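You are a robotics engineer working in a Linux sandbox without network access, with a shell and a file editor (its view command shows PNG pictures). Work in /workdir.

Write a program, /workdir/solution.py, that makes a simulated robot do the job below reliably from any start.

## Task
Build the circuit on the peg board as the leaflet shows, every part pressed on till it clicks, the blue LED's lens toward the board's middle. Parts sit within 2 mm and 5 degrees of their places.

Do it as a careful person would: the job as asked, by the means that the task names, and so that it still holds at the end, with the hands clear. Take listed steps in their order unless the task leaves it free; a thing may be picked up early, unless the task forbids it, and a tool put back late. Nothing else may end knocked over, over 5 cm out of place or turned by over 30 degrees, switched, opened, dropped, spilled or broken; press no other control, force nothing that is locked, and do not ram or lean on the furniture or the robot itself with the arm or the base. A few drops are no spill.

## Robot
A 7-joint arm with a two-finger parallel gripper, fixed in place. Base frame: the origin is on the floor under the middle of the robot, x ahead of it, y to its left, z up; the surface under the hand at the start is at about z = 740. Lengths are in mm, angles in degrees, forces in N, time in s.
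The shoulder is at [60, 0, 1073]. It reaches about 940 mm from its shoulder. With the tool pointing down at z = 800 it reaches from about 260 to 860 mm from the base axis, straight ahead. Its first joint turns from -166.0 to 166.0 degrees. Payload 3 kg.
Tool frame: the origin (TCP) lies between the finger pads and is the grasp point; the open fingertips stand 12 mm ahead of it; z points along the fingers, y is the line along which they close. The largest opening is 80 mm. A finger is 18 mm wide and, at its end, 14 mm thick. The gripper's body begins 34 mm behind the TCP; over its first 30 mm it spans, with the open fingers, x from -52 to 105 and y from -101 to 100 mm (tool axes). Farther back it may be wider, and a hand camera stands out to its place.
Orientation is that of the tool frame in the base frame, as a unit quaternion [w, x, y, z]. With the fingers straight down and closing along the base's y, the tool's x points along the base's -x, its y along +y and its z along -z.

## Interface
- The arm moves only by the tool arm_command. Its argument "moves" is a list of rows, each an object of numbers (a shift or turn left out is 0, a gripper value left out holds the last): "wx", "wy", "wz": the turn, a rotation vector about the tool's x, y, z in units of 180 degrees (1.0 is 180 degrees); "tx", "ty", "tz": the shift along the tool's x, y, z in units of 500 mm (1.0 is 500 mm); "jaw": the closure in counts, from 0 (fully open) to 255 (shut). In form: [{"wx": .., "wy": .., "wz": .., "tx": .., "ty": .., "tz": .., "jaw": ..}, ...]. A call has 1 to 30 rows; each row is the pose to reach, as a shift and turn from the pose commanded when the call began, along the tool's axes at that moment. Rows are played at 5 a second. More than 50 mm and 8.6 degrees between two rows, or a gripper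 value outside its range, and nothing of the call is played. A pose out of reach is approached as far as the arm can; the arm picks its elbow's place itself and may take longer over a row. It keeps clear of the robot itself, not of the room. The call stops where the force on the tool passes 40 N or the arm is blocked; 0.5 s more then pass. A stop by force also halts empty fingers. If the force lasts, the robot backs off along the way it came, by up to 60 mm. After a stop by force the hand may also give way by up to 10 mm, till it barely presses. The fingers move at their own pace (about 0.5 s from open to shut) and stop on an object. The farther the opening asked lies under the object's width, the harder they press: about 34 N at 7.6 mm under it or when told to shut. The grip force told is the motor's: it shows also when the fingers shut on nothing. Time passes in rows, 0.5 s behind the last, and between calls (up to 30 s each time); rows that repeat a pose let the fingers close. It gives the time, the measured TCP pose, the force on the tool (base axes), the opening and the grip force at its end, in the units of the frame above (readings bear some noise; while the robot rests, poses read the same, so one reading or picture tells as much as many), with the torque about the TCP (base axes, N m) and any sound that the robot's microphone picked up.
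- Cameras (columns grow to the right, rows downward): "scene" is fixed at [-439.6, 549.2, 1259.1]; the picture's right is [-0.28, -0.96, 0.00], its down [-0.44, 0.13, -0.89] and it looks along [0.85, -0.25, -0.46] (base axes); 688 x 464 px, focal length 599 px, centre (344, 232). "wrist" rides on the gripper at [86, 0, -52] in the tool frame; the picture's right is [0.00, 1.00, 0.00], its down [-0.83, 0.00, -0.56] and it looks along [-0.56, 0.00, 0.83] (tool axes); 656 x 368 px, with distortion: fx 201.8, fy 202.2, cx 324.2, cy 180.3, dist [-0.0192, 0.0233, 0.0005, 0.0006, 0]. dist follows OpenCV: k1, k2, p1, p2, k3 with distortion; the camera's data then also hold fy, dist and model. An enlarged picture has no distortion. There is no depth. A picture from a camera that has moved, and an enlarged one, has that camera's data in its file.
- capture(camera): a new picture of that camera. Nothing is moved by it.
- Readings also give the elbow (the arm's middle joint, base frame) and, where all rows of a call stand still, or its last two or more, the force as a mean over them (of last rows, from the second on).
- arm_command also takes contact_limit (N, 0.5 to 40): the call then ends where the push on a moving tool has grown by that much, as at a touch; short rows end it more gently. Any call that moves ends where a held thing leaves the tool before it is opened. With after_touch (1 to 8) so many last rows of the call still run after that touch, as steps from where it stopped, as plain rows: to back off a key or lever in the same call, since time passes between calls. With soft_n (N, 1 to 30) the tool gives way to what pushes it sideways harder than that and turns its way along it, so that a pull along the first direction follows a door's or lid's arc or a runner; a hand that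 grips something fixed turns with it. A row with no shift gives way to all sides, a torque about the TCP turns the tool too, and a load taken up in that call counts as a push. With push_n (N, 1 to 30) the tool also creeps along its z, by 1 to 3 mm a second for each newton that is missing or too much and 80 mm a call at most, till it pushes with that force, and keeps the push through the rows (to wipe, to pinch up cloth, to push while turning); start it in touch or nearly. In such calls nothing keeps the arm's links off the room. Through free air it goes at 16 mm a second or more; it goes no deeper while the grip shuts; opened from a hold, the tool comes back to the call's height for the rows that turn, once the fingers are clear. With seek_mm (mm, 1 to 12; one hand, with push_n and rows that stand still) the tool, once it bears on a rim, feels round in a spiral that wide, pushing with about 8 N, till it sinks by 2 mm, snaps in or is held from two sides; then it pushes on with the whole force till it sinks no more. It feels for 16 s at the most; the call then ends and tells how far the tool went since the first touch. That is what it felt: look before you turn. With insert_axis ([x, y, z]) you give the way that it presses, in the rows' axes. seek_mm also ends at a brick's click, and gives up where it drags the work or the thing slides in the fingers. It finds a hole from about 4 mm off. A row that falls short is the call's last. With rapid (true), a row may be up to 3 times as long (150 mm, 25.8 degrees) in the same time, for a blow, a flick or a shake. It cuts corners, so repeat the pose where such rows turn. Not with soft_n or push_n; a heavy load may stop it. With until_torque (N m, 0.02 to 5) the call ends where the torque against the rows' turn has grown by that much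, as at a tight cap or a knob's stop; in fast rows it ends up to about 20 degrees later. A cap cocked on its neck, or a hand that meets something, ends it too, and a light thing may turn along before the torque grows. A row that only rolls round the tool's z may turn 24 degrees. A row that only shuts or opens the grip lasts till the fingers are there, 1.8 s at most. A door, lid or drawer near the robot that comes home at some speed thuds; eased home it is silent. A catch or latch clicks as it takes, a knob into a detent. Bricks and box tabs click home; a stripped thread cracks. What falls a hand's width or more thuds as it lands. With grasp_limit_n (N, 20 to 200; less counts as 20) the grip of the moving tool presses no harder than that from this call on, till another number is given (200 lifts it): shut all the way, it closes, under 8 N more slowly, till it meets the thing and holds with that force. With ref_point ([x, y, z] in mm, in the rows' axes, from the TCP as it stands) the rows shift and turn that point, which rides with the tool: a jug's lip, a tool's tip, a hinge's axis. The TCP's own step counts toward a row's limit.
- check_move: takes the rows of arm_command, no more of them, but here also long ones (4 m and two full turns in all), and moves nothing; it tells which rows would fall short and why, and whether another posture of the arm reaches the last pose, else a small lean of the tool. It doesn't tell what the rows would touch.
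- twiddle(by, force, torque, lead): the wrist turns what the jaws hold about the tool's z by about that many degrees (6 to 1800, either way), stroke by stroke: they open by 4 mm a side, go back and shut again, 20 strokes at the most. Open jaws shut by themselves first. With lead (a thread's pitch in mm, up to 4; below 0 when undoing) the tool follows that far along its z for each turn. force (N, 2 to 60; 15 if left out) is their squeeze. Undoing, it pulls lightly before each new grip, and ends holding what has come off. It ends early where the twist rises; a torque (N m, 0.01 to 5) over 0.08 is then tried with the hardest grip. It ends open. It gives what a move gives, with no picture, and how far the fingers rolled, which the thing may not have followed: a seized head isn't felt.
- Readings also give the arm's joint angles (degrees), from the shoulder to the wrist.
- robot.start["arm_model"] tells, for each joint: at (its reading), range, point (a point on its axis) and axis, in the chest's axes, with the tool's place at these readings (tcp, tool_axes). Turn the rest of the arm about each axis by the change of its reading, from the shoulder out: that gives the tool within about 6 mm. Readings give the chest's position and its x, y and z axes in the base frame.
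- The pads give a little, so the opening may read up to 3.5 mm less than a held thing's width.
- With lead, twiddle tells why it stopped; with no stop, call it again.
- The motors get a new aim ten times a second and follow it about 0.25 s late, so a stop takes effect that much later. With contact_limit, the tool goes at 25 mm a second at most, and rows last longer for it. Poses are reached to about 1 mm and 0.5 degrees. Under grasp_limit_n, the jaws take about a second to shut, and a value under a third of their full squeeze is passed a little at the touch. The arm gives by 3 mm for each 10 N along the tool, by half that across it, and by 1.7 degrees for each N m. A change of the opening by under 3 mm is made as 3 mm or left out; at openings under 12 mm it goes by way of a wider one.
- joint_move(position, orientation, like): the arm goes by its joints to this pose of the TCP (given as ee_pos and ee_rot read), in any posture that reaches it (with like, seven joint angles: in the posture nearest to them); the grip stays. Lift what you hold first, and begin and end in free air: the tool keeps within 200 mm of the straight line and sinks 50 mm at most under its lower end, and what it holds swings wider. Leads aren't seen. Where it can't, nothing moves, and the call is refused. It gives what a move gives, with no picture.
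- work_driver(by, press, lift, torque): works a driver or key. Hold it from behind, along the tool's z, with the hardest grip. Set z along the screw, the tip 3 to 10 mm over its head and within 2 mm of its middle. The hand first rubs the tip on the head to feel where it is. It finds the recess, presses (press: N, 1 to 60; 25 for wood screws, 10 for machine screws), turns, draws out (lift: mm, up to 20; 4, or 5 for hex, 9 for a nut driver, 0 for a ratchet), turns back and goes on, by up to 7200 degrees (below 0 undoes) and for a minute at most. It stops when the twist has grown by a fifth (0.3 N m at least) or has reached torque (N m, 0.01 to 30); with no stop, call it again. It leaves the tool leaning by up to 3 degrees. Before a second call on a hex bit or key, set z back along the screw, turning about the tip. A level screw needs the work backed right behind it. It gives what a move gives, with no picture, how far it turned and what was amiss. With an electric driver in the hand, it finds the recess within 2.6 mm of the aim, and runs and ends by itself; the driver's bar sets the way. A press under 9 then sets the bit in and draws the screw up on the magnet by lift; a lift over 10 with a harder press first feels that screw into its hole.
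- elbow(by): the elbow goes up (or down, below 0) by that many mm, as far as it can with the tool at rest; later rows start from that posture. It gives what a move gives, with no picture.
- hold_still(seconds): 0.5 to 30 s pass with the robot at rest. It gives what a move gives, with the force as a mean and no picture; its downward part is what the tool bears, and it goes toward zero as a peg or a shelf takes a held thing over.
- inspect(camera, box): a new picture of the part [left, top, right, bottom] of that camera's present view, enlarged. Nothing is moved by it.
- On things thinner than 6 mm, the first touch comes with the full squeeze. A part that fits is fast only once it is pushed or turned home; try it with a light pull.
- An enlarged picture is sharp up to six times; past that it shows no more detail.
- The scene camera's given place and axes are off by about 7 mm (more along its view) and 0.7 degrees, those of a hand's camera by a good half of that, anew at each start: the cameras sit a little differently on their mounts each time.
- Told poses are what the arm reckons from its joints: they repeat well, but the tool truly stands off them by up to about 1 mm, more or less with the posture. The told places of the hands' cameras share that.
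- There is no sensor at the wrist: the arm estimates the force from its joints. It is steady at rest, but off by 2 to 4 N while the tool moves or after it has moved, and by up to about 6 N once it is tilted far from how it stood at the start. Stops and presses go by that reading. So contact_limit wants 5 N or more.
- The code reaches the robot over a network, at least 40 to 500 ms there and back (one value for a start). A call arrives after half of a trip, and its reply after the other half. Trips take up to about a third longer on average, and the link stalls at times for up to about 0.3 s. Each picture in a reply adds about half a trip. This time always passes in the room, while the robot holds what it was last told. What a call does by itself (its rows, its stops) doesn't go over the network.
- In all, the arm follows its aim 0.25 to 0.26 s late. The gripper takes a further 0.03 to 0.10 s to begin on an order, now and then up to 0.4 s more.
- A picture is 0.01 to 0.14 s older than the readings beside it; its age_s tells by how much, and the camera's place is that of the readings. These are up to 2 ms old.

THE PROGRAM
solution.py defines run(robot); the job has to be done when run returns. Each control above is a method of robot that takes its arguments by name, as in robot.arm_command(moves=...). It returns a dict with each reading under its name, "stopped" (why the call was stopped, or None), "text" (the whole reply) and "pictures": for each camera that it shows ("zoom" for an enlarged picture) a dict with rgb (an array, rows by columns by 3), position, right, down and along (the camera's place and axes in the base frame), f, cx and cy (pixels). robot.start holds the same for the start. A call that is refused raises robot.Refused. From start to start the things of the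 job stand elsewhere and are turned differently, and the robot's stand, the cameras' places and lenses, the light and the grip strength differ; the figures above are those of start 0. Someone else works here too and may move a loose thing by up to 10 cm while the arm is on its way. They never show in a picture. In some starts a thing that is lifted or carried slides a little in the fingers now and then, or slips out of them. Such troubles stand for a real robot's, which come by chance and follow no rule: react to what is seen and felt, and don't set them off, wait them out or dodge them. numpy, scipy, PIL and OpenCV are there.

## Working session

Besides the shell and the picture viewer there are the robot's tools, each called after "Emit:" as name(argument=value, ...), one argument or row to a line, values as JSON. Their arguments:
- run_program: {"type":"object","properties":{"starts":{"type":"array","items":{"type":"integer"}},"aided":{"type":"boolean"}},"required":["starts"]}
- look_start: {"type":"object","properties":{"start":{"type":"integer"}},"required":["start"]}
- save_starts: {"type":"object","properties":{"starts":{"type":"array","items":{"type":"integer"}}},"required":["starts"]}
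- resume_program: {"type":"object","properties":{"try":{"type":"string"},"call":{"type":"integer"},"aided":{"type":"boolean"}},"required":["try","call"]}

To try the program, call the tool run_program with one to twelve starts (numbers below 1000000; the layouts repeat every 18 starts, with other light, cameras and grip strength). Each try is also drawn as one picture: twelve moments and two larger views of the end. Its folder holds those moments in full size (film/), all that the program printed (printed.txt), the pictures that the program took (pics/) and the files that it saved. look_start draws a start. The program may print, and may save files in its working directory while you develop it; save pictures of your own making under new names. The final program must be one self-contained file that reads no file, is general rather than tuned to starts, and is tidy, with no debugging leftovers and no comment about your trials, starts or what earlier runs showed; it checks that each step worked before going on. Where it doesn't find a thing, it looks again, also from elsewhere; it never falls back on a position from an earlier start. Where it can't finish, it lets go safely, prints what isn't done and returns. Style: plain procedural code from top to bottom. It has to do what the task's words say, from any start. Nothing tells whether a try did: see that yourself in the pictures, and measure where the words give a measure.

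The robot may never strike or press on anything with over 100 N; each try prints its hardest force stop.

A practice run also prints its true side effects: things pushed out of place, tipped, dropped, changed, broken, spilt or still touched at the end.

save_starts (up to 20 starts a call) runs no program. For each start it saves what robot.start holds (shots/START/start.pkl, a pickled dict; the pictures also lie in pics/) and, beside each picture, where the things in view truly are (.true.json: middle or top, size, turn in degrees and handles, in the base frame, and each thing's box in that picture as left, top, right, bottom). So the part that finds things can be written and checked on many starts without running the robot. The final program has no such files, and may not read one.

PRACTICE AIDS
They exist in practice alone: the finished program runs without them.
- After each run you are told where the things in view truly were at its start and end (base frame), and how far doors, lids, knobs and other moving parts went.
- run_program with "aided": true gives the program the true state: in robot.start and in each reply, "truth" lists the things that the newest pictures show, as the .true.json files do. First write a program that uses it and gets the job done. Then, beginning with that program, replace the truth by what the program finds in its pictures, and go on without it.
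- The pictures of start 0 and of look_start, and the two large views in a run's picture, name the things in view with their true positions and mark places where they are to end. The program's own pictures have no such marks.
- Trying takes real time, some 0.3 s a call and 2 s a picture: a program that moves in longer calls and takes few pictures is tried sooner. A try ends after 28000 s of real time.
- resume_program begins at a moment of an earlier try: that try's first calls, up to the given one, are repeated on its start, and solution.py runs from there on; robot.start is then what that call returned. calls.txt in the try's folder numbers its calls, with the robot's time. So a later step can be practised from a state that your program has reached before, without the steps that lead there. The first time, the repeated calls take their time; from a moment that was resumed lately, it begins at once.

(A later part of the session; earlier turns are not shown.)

Emit:
run_program(
  starts=[21,25,28,29],
)

```text
start 21: the program ran to its end; ended at 1116 s after 799 calls; force stops 1, the hardest at 40 N; side effects: none; picture: runs/021_start21/film.png
truly, at the start (base frame, mm): peg board middle [561.0, 32.0, 750.0], turned -89.0 degrees; battery block middle [634.0, 400.0, 757.0], turned 87.0 degrees; six-stud link middle [576.0, 367.0, 751.0], turned -87.0 degrees; six-stud link middle [526.0, 336.0, 751.0], turned -91.0 degrees; three-stud link middle [484.0, 389.0, 751.0], turned -93.0 degrees; three-stud link middle [504.0, 231.0, 751.0], turned 9.0 degrees; three-stud link middle [441.0, 390.0, 751.0], turned -92.0 degrees; two-stud link middle [432.0, 253.0, 751.0], turned 87.0 degrees; two-stud link middle [398.0, 389.0, 751.0], turned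 -95.0 degrees; two-stud link middle [399.0, 329.0, 751.0], turned 178.0 degrees; two-stud link middle [429.0, 299.0, 751.0], turned -178.0 degrees; slide switch module middle [550.0, -331.0, 751.0], turned -88.0 degrees; fuse module middle [415.0, -367.0, 749.0], turned -84.0 degrees; resistor module middle [417.0, -168.0, 749.0], turned -14.0 degrees; resistor module middle [501.0, -390.0, 748.0], turned 101.0 degrees; resistor module middle [602.0, -222.0, 751.0], turned -86.0 degrees
truly, at the end (base frame, mm): peg board middle [560.0, 32.0, 750.0], turned -89.0 degrees; battery block middle [559.0, 122.0, 768.0], turned 1.0 degrees; six-stud link middle [477.0, -26.0, 762.0], turned -89.0 degrees; six-stud link middle [645.0, -23.0, 762.0], turned -89.0 degrees; three-stud link middle [562.0, -38.0, 762.0], turned -179.0 degrees; three-stud link middle [561.0, 18.0, 762.0], turned 1.0 degrees; three-stud link middle [563.0, -94.0, 762.0], turned -179.0 degrees; two-stud link middle [601.0, 103.0, 770.0], turned 1.0 degrees; two-stud link middle [517.0, 101.0, 770.0], turned -179.0 degrees; two-stud link middle [489.0, 101.0, 762.0], turned -179.0 degrees; two-stud link middle [629.0, 103.0, 762.0], turned -179.0 degrees; slide switch module middle [644.0, 75.0, 770.0], turned -89.0 degrees; fuse module middle [476.0, 72.0, 770.0], turned -89.0 degrees; resistor module middle [617.0, 19.0, 770.0], turned 1.0 degrees; resistor module middle [507.0, -95.0, 770.0], turned -179.0 degrees; resistor module middle [618.0, -37.0, 770.0], turned -179.0 degrees
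Not done: lamp T7-V7, capacitor R5-R7, capacitor T7-T9

start 25: the program ran to its end; ended at 1180 s after 845 calls; force stops 3, the hardest at 40 N; side effects: none; picture: runs/021_start25/film.png
truly, at the start (base frame, mm): peg board middle [501.0, 446.0, 750.0], turned -46.0 degrees; battery block middle [279.0, 755.0, 757.0], turned -132.0 degrees; six-stud link middle [270.0, 659.0, 751.0], turned -41.0 degrees; six-stud link middle [241.0, 628.0, 751.0], turned -43.0 degrees; three-stud link middle [216.0, 601.0, 751.0], turned -29.0 degrees; three-stud link middle [254.0, 457.0, 748.0], turned 139.0 degrees; three-stud link middle [144.0, 600.0, 751.0], turned -44.0 degrees; two-stud link middle [255.0, 531.0, 751.0], turned -65.0 degrees; two-stud link middle [169.0, 542.0, 751.0], turned -140.0 degrees; two-stud link middle [326.0, 552.0, 749.0], turned -172.0 degrees; two-stud link middle [360.0, 674.0, 751.0], turned -39.0 degrees; slide switch module middle [745.0, 150.0, 749.0], turned -71.0 degrees; fuse module middle [569.0, 134.0, 749.0], turned -98.0 degrees; resistor module middle [529.0, 184.0, 749.0], turned 56.0 degrees; resistor module middle [672.0, 136.0, 751.0], turned -41.0 degrees; resistor module middle [671.0, 288.0, 751.0], turned -42.0 degrees
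truly, at the end (base frame, mm): peg board middle [501.0, 446.0, 750.0], turned -46.0 degrees; battery block middle [438.0, 511.0, 768.0], turned 44.0 degrees; six-stud link middle [600.0, 465.0, 762.0], turned -46.0 degrees; six-stud link middle [480.0, 348.0, 762.0], turned -46.0 degrees; three-stud link middle [511.0, 436.0, 762.0], turned 44.0 degrees; three-stud link middle [550.0, 396.0, 762.0], turned -136.0 degrees; three-stud link middle [589.0, 356.0, 762.0], turned 45.0 degrees; two-stud link middle [402.0, 448.0, 762.0], turned -136.0 degrees; two-stud link middle [502.0, 545.0, 762.0], turned -136.0 degrees; two-stud link middle [422.0, 467.0, 770.0], turned -136.0 degrees; two-stud link middle [482.0, 526.0, 770.0], turned 44.0 degrees; slide switch module middle [532.0, 535.0, 770.0], turned -46.0 degrees; fuse module middle [412.0, 418.0, 770.0], turned -46.0 degrees; resistor module middle [549.0, 317.0, 770.0], turned 44.0 degrees; resistor module middle [551.0, 475.0, 770.0], turned 44.0 degrees; resistor module middle [590.0, 435.0, 770.0], turned 44.0 degrees
The circuit is built.

start 28: the program ran to its end; ended at 80 s after 46 calls; force stops 0; side effects: none; picture: runs/021_start28/film.png
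truly, at the start (base frame, mm): peg board middle [412.0, 384.0, 750.0], turned -46.0 degrees; battery block middle [317.0, 608.0, 757.0], turned 20.0 degrees; six-stud link middle [233.0, 712.0, 751.0], turned 110.0 degrees; six-stud link middle [173.0, 562.0, 751.0], turned -45.0 degrees; three-stud link middle [172.0, 677.0, 751.0], turned 136.0 degrees; three-stud link middle [223.0, 459.0, 751.0], turned 50.0 degrees; three-stud link middle [76.0, 538.0, 751.0], turned -46.0 degrees; two-stud link middle [122.0, 478.0, 751.0], turned 130.0 degrees; two-stud link middle [24.0, 528.0, 751.0], turned -97.0 degrees; two-stud link middle [117.0, 436.0, 751.0], turned -49.0 degrees; two-stud link middle [165.0, 398.0, 749.0], turned -59.0 degrees; slide switch module middle [628.0, 123.0, 751.0], turned -44.0 degrees; fuse module middle [559.0, 2.0, 749.0], turned -4.0 degrees; resistor module middle [468.0, 122.0, 751.0], turned -72.0 degrees; resistor module middle [615.0, 54.0, 749.0], turned 141.0 degrees; resistor module middle [588.0, 237.0, 751.0], turned -42.0 degrees
truly, at the end (base frame, mm): peg board middle [412.0, 384.0, 750.0], turned -46.0 degrees; battery block middle [317.0, 608.0, 757.0], turned 20.0 degrees; six-stud link middle [233.0, 712.0, 751.0], turned 110.0 degrees; six-stud link middle [173.0, 562.0, 751.0], turned -45.0 degrees; three-stud link middle [172.0, 677.0, 751.0], turned 136.0 degrees; three-stud link middle [223.0, 459.0, 751.0], turned 50.0 degrees; three-stud link middle [76.0, 538.0, 751.0], turned -46.0 degrees; two-stud link middle [122.0, 478.0, 751.0], turned 130.0 degrees; two-stud link middle [24.0, 528.0, 751.0], turned -97.0 degrees; two-stud link middle [117.0, 436.0, 751.0], turned -49.0 degrees; two-stud link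 middle [165.0, 398.0, 749.0], turned -59.0 degrees; slide switch module middle [628.0, 123.0, 751.0], turned -44.0 degrees; fuse module middle [559.0, 2.0, 749.0], turned -4.0 degrees; resistor module middle [468.0, 122.0, 751.0], turned -72.0 degrees; resistor module middle [615.0, 54.0, 749.0], turned 141.0 degrees; resistor module middle [588.0, 237.0, 751.0], turned -42.0 degrees
Not done: battery T2-R2, two-stud link P2-Q2, two-stud link U2-V2, six-stud link P4-P9, six-stud link V4-V9, three-stud link R5-T5, three-stud link R7-T7, three-stud link R9-T9, two-stud link Q2-R2, two-stud link T2-U2, switch P2-P4, fuse V2-V4, resistor P5-R5, resistor P7-R7, resistor T9-V9, LED V5-T5, lamp T7-V7, motor P9-R9, capacitor R5-R7, capacitor T7-T9

start 29: the program ran to its end; ended at 1094 s after 819 calls; force stops 0; side effects: none; picture: runs/021_start29/film.png
truly, at the start (base frame, mm): peg board middle [358.0, 475.0, 750.0], turned -46.0 degrees; battery block middle [159.0, 796.0, 757.0], turned -81.0 degrees; six-stud link middle [160.0, 696.0, 751.0], turned -40.0 degrees; six-stud link middle [131.0, 665.0, 751.0], turned -42.0 degrees; three-stud link middle [64.0, 668.0, 751.0], turned -44.0 degrees; three-stud link middle [141.0, 598.0, 751.0], turned -46.0 degrees; three-stud link middle [26.0, 613.0, 751.0], turned 110.0 degrees; two-stud link middle [116.0, 556.0, 751.0], turned -78.0 degrees; two-stud link middle [260.0, 648.0, 751.0], turned 73.0 degrees; two-stud link middle [81.0, 536.0, 751.0], turned -46.0 degrees; two-stud link middle [279.0, 710.0, 751.0], turned -72.0 degrees; slide switch module middle [613.0, 199.0, 751.0], turned -52.0 degrees; fuse module middle [527.0, 136.0, 751.0], turned -56.0 degrees; resistor module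 middle [454.0, 183.0, 748.0], turned 25.0 degrees; resistor module middle [570.0, 167.0, 751.0], turned -50.0 degrees; resistor module middle [591.0, 317.0, 751.0], turned -50.0 degrees
truly, at the end (base frame, mm): peg board middle [358.0, 474.0, 750.0], turned -46.0 degrees; battery block middle [294.0, 539.0, 768.0], turned 45.0 degrees; six-stud link middle [337.0, 376.0, 762.0], turned -45.0 degrees; six-stud link middle [457.0, 493.0, 762.0], turned -46.0 degrees; three-stud link middle [446.0, 384.0, 762.0], turned 44.0 degrees; three-stud link middle [407.0, 424.0, 762.0], turned -136.0 degrees; three-stud link middle [368.0, 464.0, 762.0], turned 44.0 degrees; two-stud link middle [259.0, 475.0, 762.0], turned -136.0 degrees; two-stud link middle [359.0, 573.0, 762.0], turned 44.0 degrees; two-stud link middle [279.0, 495.0, 770.0], turned -135.0 degrees; two-stud link middle [339.0, 554.0, 770.0], turned -135.0 degrees; slide switch module middle [388.0, 563.0, 770.0], turned -45.0 degrees; fuse module middle [268.0, 446.0, 770.0], turned -45.0 degrees; resistor module middle [406.0, 345.0, 770.0], turned 44.0 degrees; resistor module middle [447.0, 464.0, 770.0], turned -135.0 degrees; resistor module middle [408.0, 504.0, 770.0], turned -135.0 degrees
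The circuit is built.
```

```bash
cd /workdir && cat src/a_geom.py src/b_shapes.py src/c_arm.py
```

```text
"""Builds the press-stud circuit of the leaflet on the peg board.

The hand camera is calibrated on the board. Then the parts are fetched level by level: each is
measured where it lies, laid flat first if it cannot be taken as it is, measured again in the
fingers over its place, seated, pressed till it snaps, and checked. Lengths are in mm, angles in
degrees, poses are 4 x 4 matrices in the robot's base frame.
"""
from itertools import product
from types import SimpleNamespace

import cv2
import numpy as np
from numpy.linalg import inv, norm
from scipy.optimize import least_squares
from scipy.spatial import ConvexHull
from scipy.spatial.transform import Rotation

# ---------------------------------------------------------------- poses


def pose(position=(0, 0, 0), rotation=None):
    T = np.eye(4)
    T[:3, 3] = position
    if rotation is not None:
        T[:3, :3] = rotation
    return T


def step(v):
    """Pose from a shift and a rotation vector."""
    return pose(v[:3], cv2.Rodrigues(np.radians(np.array(v[3:6], float)))[0])


def unstep(T):
    return np.r_[T[:3, 3], Rotation.from_matrix(T[:3, :3]).as_rotvec(degrees=True)]


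def turn(axis, angle):
    return step(np.r_[0, 0, 0, angle * np.eye(3)["xyz".index(axis)]])


def lift(height):
    return pose((0, 0, height))


def apply(T, points):
    return np.asarray(points, float) @ T[:3, :3].T + T[:3, 3]


def unit(v):
    return v / (norm(v, axis=-1, keepdims=True) + 1e-9)


def heading(v):
    return float(np.degrees(np.arctan2(v[1], v[0])))


def angle_between(a, b):
    return float(np.degrees(np.arctan2(norm(np.cross(a, b)), np.dot(a, b))))


def tilt_of(T):
    return angle_between(T[:3, 2], (0, 0, 1))


DOWN = turn("y", 180)


# ---------------------------------------------------------------- shapes
# A solid is convex. An edge sample lies between two faces and shows where just one of them faces
# the camera; its tint weighs the picture's channels so that the inner side reads higher.

EDGE = np.dtype([("at", float, 3), ("along", float, 3), ("out", float, 3), ("faces", float, (2, 3)),
                 ("tint", float, 4), ("width", float)])
RED, GREEN, BLUE, THING = np.eye(4)
LIGHT = (RED + GREEN + BLUE) / 3


def rectangle(hx, hy, x=0.0, y=0.0):
    return np.array([(hx, -hy), (hx, hy), (-hx, hy), (-hx, -hy)]) + np.array((x, y), float)


def octagon(hx, hy, cut, x=0.0, y=0.0):
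    half = np.array([(hx, cut - hy), (hx, hy - cut), (hx - cut, hy), (cut - hx, hy)])
    return np.vstack([half, -half]) + np.array((x, y), float)


def circle(r, x=0.0, y=0.0, sides=16):
    angles = np.arange(sides) * 2 * np.pi / sides
    return np.stack([x + r * np.cos(angles), y + r * np.sin(angles)], 1)


def prism(outline, *heights):
    return np.vstack([np.c_[outline, np.full(len(outline), z)] for z in heights])


def spaced(a, b, gap):
    count = max(1, round(norm(b - a) / gap))
    return a + np.outer((np.arange(count) + 0.5) / count, b - a)


def marks(outline, z, tint, width=0.0, gap=2.0):
    """Samples along a printed outline (anticlockwise) or stroke; width makes it a drawn line."""
    corners = prism(np.asarray(outline, float), z)
    pairs = zip(corners, np.roll(corners, -1, 0)) if len(corners) > 2 else [corners]
    return np.array([(at, unit(b - a), np.cross(unit(b - a), (0, 0, 1)), ((0, 0, 1), (0, 0, -1)), tint, width)
                     for a, b in pairs for at in spaced(a, b, gap)], EDGE)


def solid(*corners):
    """The convex hull of the corners, with samples along its edges."""
    hull = ConvexHull(np.vstack(corners))
    gap, rows = max(3.0, np.ptp(hull.points, axis=0).max() / 50), []
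    for i, j in ((i, j) for i, row in enumerate(hull.neighbors) for j in row if i < j):
        faces = hull.equations[[i, j], :3]
        if faces[0] @ faces[1] < 0.999:
            a, b = hull.points[np.intersect1d(hull.simplices[i], hull.simplices[j])]
            rows += [(at, unit(b - a), unit(faces.sum(0)), faces, THING, 0) for at in spaced(a, b, gap)]
    edges, corners = np.array(rows, EDGE), hull.points[hull.vertices]
    return SimpleNamespace(corners=corners, points=np.vstack([corners, edges["at"]]), edges=edges,
                           planes=np.unique(hull.equations.round(4), axis=0))


def placed(T, solids):
    back = inv(T)
    return [SimpleNamespace(corners=apply(T, s.corners), points=apply(T, s.points), planes=s.planes @ back)
            for s in solids]


def crossings(solids, points, eye):
    """Whether the solids lie before, and behind, each point as seen from the eye."""
    planes = np.vstack([s.planes for s in solids])
    firsts = np.cumsum([0] + [len(s.planes) for s in solids[:-1]])
    height = points @ planes[:, :3].T + planes[:, 3] + 0.1
    rate = (eye - points) @ planes[:, :3].T + 1e-9
    enter = np.maximum.reduceat(np.where(rate < 0, -height / rate, -np.inf), firsts, 1)
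    leave = np.minimum.reduceat(np.where(rate > 0, -height / rate, np.inf), firsts, 1)
    return ((enter < leave) & (leave > 0) & (enter < 1)).any(1), ((enter < leave) & (enter < 0)).any(1)


def outside(s, points):
    """How far the points lie outside a solid; below zero inside it."""
    return (np.atleast_2d(points) @ s.planes[:, :3].T + s.planes[:, 3]).max(1)


def clearance(these, those, enough=10.0):
    """The least distance between two sets of solids, as far as it is under enough."""
    low, high = np.array([s.corners.min(0) for s in those]), np.array([s.corners.max(0) for s in those])
    for s in these:
        for k in np.flatnonzero(((low < s.corners.max(0) + enough) & (high > s.corners.min(0) - enough)).all(1)):
            enough = min(enough, outside(those[k], s.points).min(), outside(s, those[k].points).min())
            if enough < 0:
                return enough
    return enough


# ---------------------------------------------------------------- the hand

MOUNT = pose((86.2, 0, -52.4)) @ turn("y", -34.2) @ turn("z", 90)
FINGER = [solid(prism(rectangle(8.2, 7, 0, 7), 12), prism(rectangle(9, 7.5, 0, 7.5), -7)),
          solid(prism(rectangle(9, 3.8, 0, 11.2), -6), prism(rectangle(10.5, 6.3, 0, 20.3), -23)),
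          solid(prism(rectangle(10.5, 7.8, 0, 18.8), -22, -35))]
BODY = [solid(prism(rectangle(22, 101), -34, -107)),
        solid(prism(rectangle(53, 45), -45, -107)),
        solid(prism(rectangle(33, 32, 63), -48), prism(rectangle(39, 32, 69), -67, -107)),
        solid(prism(circle(46), -107), prism(circle(62), -170, -270))]
STRAIGHTEST_ELBOW = 33.0


def fingers(T, opening):
    finger = pose((0, opening / 2, 0))
    return placed(T @ finger, FINGER) + placed(T @ turn("z", 180) @ finger, FINGER)


# ---------------------------------------------------------------- the arm


def told_pose(reading):
    w, x, y, z = reading["ee_rot"]
    return pose(reading["ee_pos"], Rotation.from_quat([x, y, z, w]).as_matrix())


def tool_pose(job):
    """Where the tool is, in the frame that the hand camera measures in."""
    return pose(-job.shift) @ told_pose(job.reading)


def azimuth(job, point):
    return heading(np.asarray(point)[:2] - job.shoulder[:2])


def radius(job, point):
    return float(norm(np.asarray(point)[:2] - job.shoulder[:2]))


def lean_and_twist(job, T):
    """A tool orientation as a lean from straight down, and a twist within the wrist's range."""
    axis = np.cross((0, 0, -1), T[:3, 2])
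    lean = axis / max(norm(axis), 1e-9) * angle_between((0, 0, -1), T[:3, 2])
    upright = inv(step(np.r_[0, 0, 0, lean])) @ T @ DOWN
    facing = azimuth(job, T[:3, 3])
    return lean, facing + (heading(upright[:3, 0]) - facing + 135) % 360 - 135


def line(job, A, B, stride=45.0):
    """Poses from A (left out) to B, spaced as the arm's rows may be."""
    (lean_a, twist_a), (lean_b, twist_b) = lean_and_twist(job, A), lean_and_twist(job, B)
    turned = norm(lean_b - lean_a) + abs(twist_b - twist_a)
    count = max(1, int(np.ceil(max(norm(B[:3, 3] - A[:3, 3]) / stride, turned / min(8.0, stride)))))
    poses = []
    for f in np.arange(1, count + 1) / count:
        place = (1 - f) * A[:3, 3] + f * B[:3, 3]
        lean, twist = (1 - f) * lean_a + f * lean_b, (1 - f) * twist_a + f * twist_b
        poses.append(step(np.r_[place, lean]) @ turn("z", twist) @ DOWN)
    return poses


def aim_of(job):
    return pose(-job.shift) @ job.aim


def play(job, poses, opening=None, pressing=False, **options):
    """Runs the tool through poses. False if the arm was stopped or fell short."""
    for first in range(0, len(poses), 21):
        chunk = [pose(job.shift) @ T for T in poses[first:first + 21]]
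        rows = []
        for T in chunk:
            v = unstep(inv(job.aim) @ T) / (500, 500, 500, 180, 180, 180)
            rows.append(dict(zip(("tx", "ty", "tz", "wx", "wy", "wz"), map(float, v))))
            if opening is not None:
                rows[-1]["jaw"] = int(np.clip(round(255 * (1 - opening / 80)), 0, 255))
        job.reading = job.robot.arm_command(moves=rows, **options)
        job.heard += str(job.reading.get("heard", ""))
        job.aim = chunk[-1]
        miss = unstep(inv(job.aim) @ told_pose(job.reading))
        job.miss = miss  #dbg
        if job.reading["stopped"] and "asked" not in job.reading["stopped"]: note("STOP", job.reading["stopped"][:70], tool_pose(job)[:3, 3], miss[:3], job.reading["ft_force"], len(chunk), job.heard)  #dbg
        short = not pressing and (norm(miss[:3]) > 3.5 or norm(miss[3:]) > 2)
        if job.reading["stopped"] or short:
            job.aim = told_pose(job.reading)
            return False
    return True


def move(job, T, opening=None, stride=45.0, **options):
    return play(job, line(job, aim_of(job), T, stride) + [T], opening, **options)


def settle(job, T):
    """Moves to T and trims away the error that the joints' friction leaves."""
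    goal = T
    for _ in range(4):
        if not move(job, goal, stride=10):
            return False
        miss = unstep(inv(tool_pose(job)) @ T)
        if norm(miss[:2]) < 0.35 and abs(miss[2]) < 0.6 and norm(miss[3:]) < 0.35:
            break
        goal = goal @ step(0.8 * miss)
    return True


def set_jaws(job, opening, **options):
    play(job, [aim_of(job)] * 3, opening, pressing=True, **options)


def arm_pose(job, joints):
    """The tool's pose at these joint angles, and each joint's axis and a point on it."""
    model = job.arm_model
    T, axes, points = pose(job.chest), [], []
    for angle, at, point, axis in zip(joints, model["at"], model["point"], model["axis"]):
        axes.append(T[:3, :3] @ axis)
        points.append(apply(T, point))
        R = cv2.Rodrigues(np.radians(angle - at) * np.array(axis))[0]
        T = T @ pose(point - R @ point, R)
    return T @ pose(model["tcp"], np.transpose(model["tool_axes"])), np.array(axes), np.array(points)


def posture(job, T):
    """The height of the wrist's underside in an elbow-up posture that reaches T with room to spare, or None."""
    low, high = np.transpose(job.arm_model["range"]) + [[4], [-4]]
    low[3] = STRAIGHTEST_ELBOW
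    facing = azimuth(job, T[:3, 3])
    joints = np.clip([facing, 35, 0, 95, 0, 50, facing - lean_and_twist(job, T)[1]], low, high)
    before = np.inf
    for _ in range(40):
        now, axes, points = arm_pose(job, joints)
        spin = cv2.Rodrigues(T[:3, :3] @ now[:3, :3].T)[0].ravel()
        error = np.r_[T[:3, 3] - now[:3, 3], 300 * spin]
        if norm(error) < 1:
            return points[5, 2] + min(0, 90 * axes[5, 2]) - 52
        if abs(before - norm(error)) < 0.01 * norm(error):
            break
        before = norm(error)
        J = np.hstack([np.cross(axes, now[:3, 3] - points), 300 * axes]).T
        push = J.T @ error
        weight = np.where(((joints <= low) & (push < 0)) | ((joints >= high) & (push > 0)), 0.0, 1.0)
        weight[2] *= 0.05
        change = np.degrees(weight * (J.T @ np.linalg.solve((J * weight) @ J.T + 100 * np.eye(6), error)))
        joints = np.clip(joints + change * min(1, 20 / (np.abs(change).max() + 1e-9)), low, high)
        if abs(joints[2]) > 25:
            break
    return None


def unwind(job):
    """The upper arm winds round as the tool goes about, and the elbow sags. High over the table, this undoes it."""
    joints, facing = job.reading["joint angles"], azimuth(job, job.aim[:3, 3])
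    if abs(joints[2]) > 20:
        like = [facing, 0, 0, joints[3], 0, joints[5], facing - lean_and_twist(job, job.aim)[1]]
        here = job.reading
        try:
            job.reading = job.robot.joint_move(position=here["ee_pos"], orientation=here["ee_rot"], like=list(map(float, like)))
        except job.robot.Refused:
            note("unwind refused")  #dbg
            return
        note("unwind", np.round(joints), np.round(job.reading["joint angles"]), job.reading["stopped"], unstep(inv(job.aim) @ told_pose(job.reading)))  #dbg
        job.aim = told_pose(job.reading if job.reading["stopped"] else here)
```

```bash
cd /workdir && cat src/d_pics.py src/e_board.py
```

```text
# ---------------------------------------------------------------- pictures


def view_of(picture):
    """A picture with its camera; a fourth channel is kept for telling things from background."""
    axes = np.stack([picture["right"], picture["down"], picture["along"]], 1)
    told = pose(picture["position"], Rotation.from_matrix(axes).as_matrix())
    image = np.dstack([picture["rgb"], np.zeros(picture["rgb"].shape[:2])]).astype(np.float32)
    return SimpleNamespace(told=told, pose=told, f=picture["f"], image=image,
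                           centre=np.array([picture["cx"], picture["cy"]]) - 0.5,
                           clear=np.ones(image.shape[:2], np.float32))


def pixels(view, points, T=np.eye(4)):
    """Where points, given in the frame T, appear in the view."""
    q = apply(inv(view.pose) @ T, points)
    return view.centre + view.f * q[..., :2] / np.maximum(q[..., 2:], 1.0)


def sample(image, at, border=cv2.BORDER_REPLICATE):
    at = np.clip(at, -9999, 9999).astype(np.float32)
    return cv2.remap(image, at[..., 0], at[..., 1], cv2.INTER_LINEAR, borderMode=border)


def covered(view, solids, grow=0):
    """The pixels that these solids cover."""
    mask = np.zeros(view.clear.shape, np.uint8)
    for s in solids:
        ahead = s.points[apply(inv(view.pose), s.points)[:, 2] > 10]
        if len(ahead):
            cv2.fillConvexPoly(mask, cv2.convexHull(np.round(4 * pixels(view, ahead)).astype(np.int32)), 1, shift=2)
    return cv2.dilate(mask, np.ones((2 * grow + 1,) * 2, np.uint8)) > 0


def look(job, points, zoom=6.0, past_load=True):
    """An enlarged hand-camera picture that just holds the given points."""
    lens = job.robot.start["pictures"]["wrist"]
    size = np.array(lens["rgb"].shape[1::-1])
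    q = apply(inv(tool_pose(job) @ MOUNT @ job.correction), points)
    at = (lens["cx"], lens["cy"]) + lens["f"] * q[:, :2] / np.maximum(q[:, 2:], 20.0)
    low, high = np.clip(at.min(0), 0, size), np.clip(at.max(0), 0, size)
    half = size / 2 * np.clip(((high - low) / size).max(), 1 / zoom, 1)
    middle = np.clip((low + high) / 2, half, size - half)
    box = [int(round(x)) for x in (*(middle - half), *(middle + half))]
    view = view_of(job.robot.inspect(camera="wrist", box=box)["pictures"]["zoom"])
    view.pose = view.told @ job.correction
    view.tool = view.told @ inv(MOUNT)
    view.opening = job.reading["opening"]
    view.clear[covered(view, fingers(view.tool, view.opening), round(view.f / 130))] = 0
    view.clear[max(0, int(pixels(view, (24, 0, -32), view.tool)[1])):] = 0
    if job.load and past_load:
        view.clear[covered(view, placed(view.tool @ job.load.held, job.load.kind.solids), round(view.f / 50))] = 0
    job.shift = np.array(job.reading["ee_pos"]) - view.tool[:3, 3]
    return view


def camera_at(job, target, distance, twist, slant, aside=0.0):
    """The tool pose that sets the camera so far from the target, its sight so far off the vertical."""
    facing = turn("z", azimuth(job, target) + twist)
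    eye = np.asarray(target) + apply(facing @ turn("y", -slant), (0, aside, distance))
    tool = facing @ turn("y", np.clip(18 - slant, -20, 20)) @ DOWN
    return pose(eye - apply(tool, MOUNT[:3, 3])) @ tool


def top_view(view, frame, half, scale):
    """The view laid out on the plane of a frame (columns along x, rows along y), and where it is valid."""
    x, y = np.meshgrid(*(np.arange(int(2 * n * scale)) / scale - n for n in half))
    ground = np.stack([x, y, np.zeros_like(x)], -1)
    at = pixels(view, ground, frame)
    ahead = apply(inv(view.pose) @ frame, ground)[..., 2] > 30
    return sample(view.image, at), ahead & (sample(view.clear, at, cv2.BORDER_CONSTANT) > 0.99)


def stencil(polygon, angle, scale):
    """A polygon, turned by angle, drawn as an averaging kernel."""
    half = int(np.ceil(norm(polygon, axis=1).max() * scale)) + 1
    kernel = np.zeros((2 * half + 1,) * 2, np.uint8)
    corners = half + scale * polygon @ turn("z", angle)[:2, :2].T
    cv2.fillConvexPoly(kernel, np.round(16 * corners).astype(np.int32), 255, cv2.LINE_AA, 4)
    return kernel.astype(np.float32) / kernel.sum()


def peak(score, frame, half, scale, angle):
    """The best value of a map over a top view, and the pose that it stands for."""
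    row, column = np.unravel_index(np.argmax(score), score.shape)
    return score[row, column], frame @ pose((column / scale - half[0], row / scale - half[1], 0)) @ turn("z", angle)


# ---------------------------------------------------------------- fitting a model to pictures


def sightings(view, model, T, reach):
    """Seeks the model's visible edges within reach of where the pose T puts them.

    Gives the model points that were found, the normal (camera axes) of the plane of sight that
    each should lie in, their pixels per mm, and how many were sought.
    """
    seen_from = inv(T) @ view.pose
    edges, eye = model.edges, seen_from[:3, 3]
    facing = np.einsum("nij,nj->ni", edges["faces"], eye - edges["at"])
    edges = edges[(facing.prod(1) < 0) & ((edges["tint"][:, 3] > 0) | (facing[:, 0] > 0))]
    at = pixels(view, edges["at"], T)
    if len(edges):
        before, behind = crossings(model.solids, edges["at"], eye)
        clear = sample(view.clear, at[None], cv2.BORDER_CONSTANT)[0] > 0.99
        keep = clear & ~before & ~(behind & (edges["tint"][:, 3] > 0))
        edges, at = edges[keep], at[keep]
    if not len(edges):
        return np.zeros((0, 3)), np.zeros((0, 3)), np.zeros(0), 0
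    along = unit(pixels(view, edges["at"] + 0.1 * edges["along"], T) - at)
    normal = along[:, ::-1] * (1, -1)
    spread = (normal * (pixels(view, edges["at"] + 0.1 * edges["out"], T) - at)).sum(1) * 10
    normal *= np.where(spread < 0, -1, 1)[:, None]
    scale = view.f / np.maximum(apply(inv(seen_from), edges["at"])[:, 2], 1)
    span = np.maximum(reach * scale, 1.5)
    ramp = np.linspace(-1, 1, 2 * int(np.clip(1.5 * np.median(span), 4, 30)) + 1)
    drawn = edges["width"][:, None] > 0
    apart = np.maximum(np.where(drawn[:, 0], 1.6, 1.0), np.maximum(edges["width"] * np.abs(spread) * 0.9, span / 20))

    def profile(side):
        where = at[:, None] + (np.outer(span, ramp) + side * apart[:, None])[..., None] * normal[:, None]
        colours = sum(sample(view.image, where + k * along[:, None]) for k in (-0.8, 0.8)) / 2
        return np.einsum("nkc,nc->nk", colours, edges["tint"])

    inner, middle, outer = profile(-1), profile(0), profile(1)
    response = np.where(drawn, middle - (inner + outer) / 2, inner - outer)
    strength = (response - drawn * np.abs(inner - outer) / 4) / (np.abs(middle).mean(1, keepdims=True) + 20)
    crest = (response >= np.roll(response, 1, 1)) & (response >= np.roll(response, -1, 1)) & (np.abs(ramp) < 1)
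    merit = crest * (strength > 0.06) * np.minimum(strength, 0.3 + 0.2 * strength) * (1 - 0.4 * ramp ** 2)
    rows, best = np.arange(len(edges)), np.clip(np.argmax(merit, 1), 1, len(ramp) - 2)
    left, top, right = (response[rows, best + k] for k in (-1, 0, 1))
    between = np.clip(0.5 * (left - right) / np.minimum(left - 2 * top + right, -1e-6), -0.5, 0.5)
    hit = at + (span * (ramp[best] + between * (ramp[1] - ramp[0])))[:, None] * normal
    planes = np.c_[normal, -(normal * (hit - view.centre)).sum(1) / view.f]
    found = merit[rows, best] > 0
    return edges["at"][found], planes[found], scale[found], len(edges)


def fit(views, model, T, reaches, stiffness=(0.1,) * 6, frame=None):
    """Refines a pose, held to its start by a stiffness along and about its own axes or a frame's.

    Gives the pose and the share of the edges that agree with it.
    """
    axes = np.eye(6) if frame is None else np.kron(np.eye(2), (inv(frame) @ T)[:3, :3])
    start, spring, share = T, axes.T @ np.diag(np.square(stiffness)) @ axes, 0.0
    for reach in reaches:
        found = [sightings(view, model, T, reach) for view in views]
        points, scale = np.vstack([f[0] for f in found]), np.concatenate([f[2] for f in found])
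        if len(points) < 8:
            return T, 0.0
        planes = np.vstack([np.c_[f[1], np.zeros(len(f[1]))] @ inv(view.pose) for f, view in zip(found, views)])
        for softness in (0.6, 0.3, 0.2):
            local = planes @ T
            miss = scale * ((local[:, :3] * points).sum(1) + local[:, 3])
            J = scale[:, None] * np.c_[local[:, :3], np.radians(np.cross(points, local[:, :3]))]
            weighted = J.T / (1 + (miss / np.maximum(0.4, softness * reach * scale)) ** 2)
            T = T @ step(-np.linalg.solve(weighted @ J + spring, weighted @ miss + spring @ unstep(inv(start) @ T)))
        share = (np.abs(miss) < np.maximum(0.7, 0.4 * scale)).sum() / sum(f[3] for f in found)
    return T, share


# ---------------------------------------------------------------- the board
# Its frame lies in the middle of the printed sheet, x toward column 9 and y toward row P.

TABLE = 740.0  # roughly
SHEET = 12.9  # the printed sheet over the table
BATTERY_OUTLINE = rectangle(32.4, 40.05, -90.47)


def peg(name):
    return np.array([28 * (int(name[1]) - 4.5), 28 * (3 - "PQRSTUV".index(name[0])), 0.0])


def board_model():
    edges = [marks(rectangle(145, 103), 0.1, LIGHT, gap=4), marks(BATTERY_OUTLINE, 0, -LIGHT, 0.7, 3)]
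    for a, b in (("P2", "Q2"), ("U2", "V2"), ("P4", "P9"), ("V4", "V9"), ("R5", "T5"), ("R7", "T7"), ("R9", "T9")):
        half = np.abs(peg(a) - peg(b))[:2] / 2
        outline = octagon(*(half + np.where(half > 0, 8.54, 8.0)), 4.11, *(peg(a) + peg(b))[:2] / 2)
        edges.append(marks(outline, 0, -LIGHT, 0.7, 3))
    return SimpleNamespace(edges=np.concatenate(edges), solids=[solid(prism(rectangle(155, 113), -0.3, -SHEET))])


BOARD = board_model()
PEGS = solid(prism(rectangle(143, 101), 0, 5.85))


def spot_board(view, frame, half, scale):
    """A rough pose of the board in one view: a light sheet with a dark rim on all four sides."""
    image, valid = top_view(view, frame, half, scale)
    shade = np.log(image @ LIGHT.astype(np.float32) + 10)
    darkest = cv2.erode(shade, np.ones((3, 3)))
    peaks = []
    for angle in range(0, 180, 4):
        sides = []
        for hx, hy, x, y in ((0, 85, 145, 0), (0, 85, -145, 0), (125, 0, 0, 103), (125, 0, 0, -103)):
            def strip(picture, out, width):
                centre = np.array((x, y)) * (1 + out / norm((x, y)))
                return cv2.filter2D(picture, -1, stencil(rectangle(hx or width, hy or width, *centre), angle, scale))
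            sides.append(strip(shade, -14, 8) - strip(darkest, 5, 3))
        seen = cv2.filter2D(valid.astype(np.float32), -1, stencil(rectangle(150, 108), angle, scale))
        peaks.append(peak((np.min(sides, 0) + np.mean(sides, 0)) * (seen > 0.8), frame, half, scale, angle))
    return max(peaks, key=lambda p: p[0])[1]


def built_board(job):
    """The board with the parts that are on it, as a model to fit."""
    edges = [BOARD.edges]
    for place in job.done:
        printed, R = place.kind.print.edges[::2].copy(), place.pose[:3, :3]
        printed["at"] = apply(place.pose, printed["at"])
        printed["along"], printed["out"] = printed["along"] @ R.T, printed["out"] @ R.T
        edges.append(printed)
    return SimpleNamespace(edges=np.concatenate(edges), solids=BOARD.solids + solids_of(job.done))


def board_near(job, target):
    """Seeks the board around a point from above. Gives its pose and the view that shows it, or None."""
    if not 300 < radius(job, target) < 850 or not move(job, camera_at(job, target, 380, 0, 20)):
        return None
    rough = spot_board(look(job, prism(circle(270, *target[:2]), target[2])), pose(target), (380, 380), 0.4)
    if norm(rough[:2, 3] - target[:2]) < 200:
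        move(job, camera_at(job, rough[:3, 3], 300, 0, 15))
    view = look(job, apply(rough, prism(rectangle(175, 135), 0)))
    fits = [fit([view], built_board(job), rough @ turn("z", flip), (14, 10, 6, 3, 2, 1, 1)) for flip in (0, 180)]
    T, share = max(fits, key=lambda f: f[1])
    return (T, view) if share > 0.55 else None


def find_board(job):
    """Seeks the board where the scene camera suggests, and then where the hand camera does as it turns."""
    home = aim_of(job)
    level = pose((*home[:2, 3], TABLE + SHEET))
    found = board_near(job, spot_board(view_of(job.robot.start["pictures"]["scene"]), level, (700, 700), 0.25)[:3, 3])
    for twist in (0, 90, -90, 180):
        if not found:
            move(job, pose(home[:3, 3]) @ turn("z", azimuth(job, home[:3, 3]) + twist) @ DOWN)
            found = board_near(job, spot_board(look(job, [level[:3, 3]], 1), level, (450, 450), 0.3)[:3, 3])
    return found


def slide_board(job, T):
    """Takes over the board's place and turn on the table from a measured pose."""
    job.board = job.board @ step(unstep(inv(job.board) @ T) * (1, 1, 0, 0, 0, 1))


def sight_board(job, views):
    """The board's pose as these views show it, or None if it is no longer where it was."""
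    T, share = fit(views, built_board(job), job.board, (4, 2, 1, 0.6), (0.1, 0.1, 3, 10, 10, 0.1))
    note("board", round(share, 2), unstep(inv(job.board) @ T), pic=(views[0], built_board(job), T) if share < 0.6 else None)  #dbg
    if share < 0.5:
        return None
    slide_board(job, T)
    return T


def follow_board(job):
    """Finds the board again after it has been moved."""
    move(job, lift(max(0, job.table + 150 - aim_of(job)[2, 3])) @ aim_of(job))
    found = board_near(job, job.board[:3, 3])
    note("follow board", found and unstep(inv(job.board) @ found[0]))  #dbg
    if found:
        slide_board(job, found[0])
    return bool(found)


def calibrate(job, view):
    """Finds the camera's true place on the hand, and the board's, from several sides."""
    views = [view]
    for distance, twist, slant in ((190, -70, 25), (190, 0, 45), (190, 80, 10), (190, 150, 5), (180, 0, -5)):
        tool = camera_at(job, job.board[:3, 3], distance, twist, slant)
        if posture(job, tool) is not None and move(job, tool):
            views.append(look(job, apply(job.board, prism(rectangle(150, 108), 0))))
    poses = [fit([view], BOARD, job.board, (10, 6, 3, 1.5, 0.8)) for view in views]
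    found = [(view, sightings(view, BOARD, T, 0.8)) for view, (T, share) in zip(views, poses) if share > 0.5]
    if len(found) < max(3, len(views) - 1):
        return False

    def misses(x):
        rows = [x[6:] * (0.5, 0.5, 0.5, 2, 2, 2)]
        for view, (points, planes, scale, _) in found:
            rows.append(scale * (planes * apply(inv(view.told @ step(x[6:])) @ job.board @ step(x[:6]), points)).sum(1))
        return np.concatenate(rows)

    x = least_squares(misses, least_squares(misses, np.zeros(12)).x, loss="cauchy", f_scale=0.7).x
    job.board, job.correction = job.board @ step(x[:6]), step(x[6:])
    job.table = job.board[2, 3] - SHEET
    return True
```

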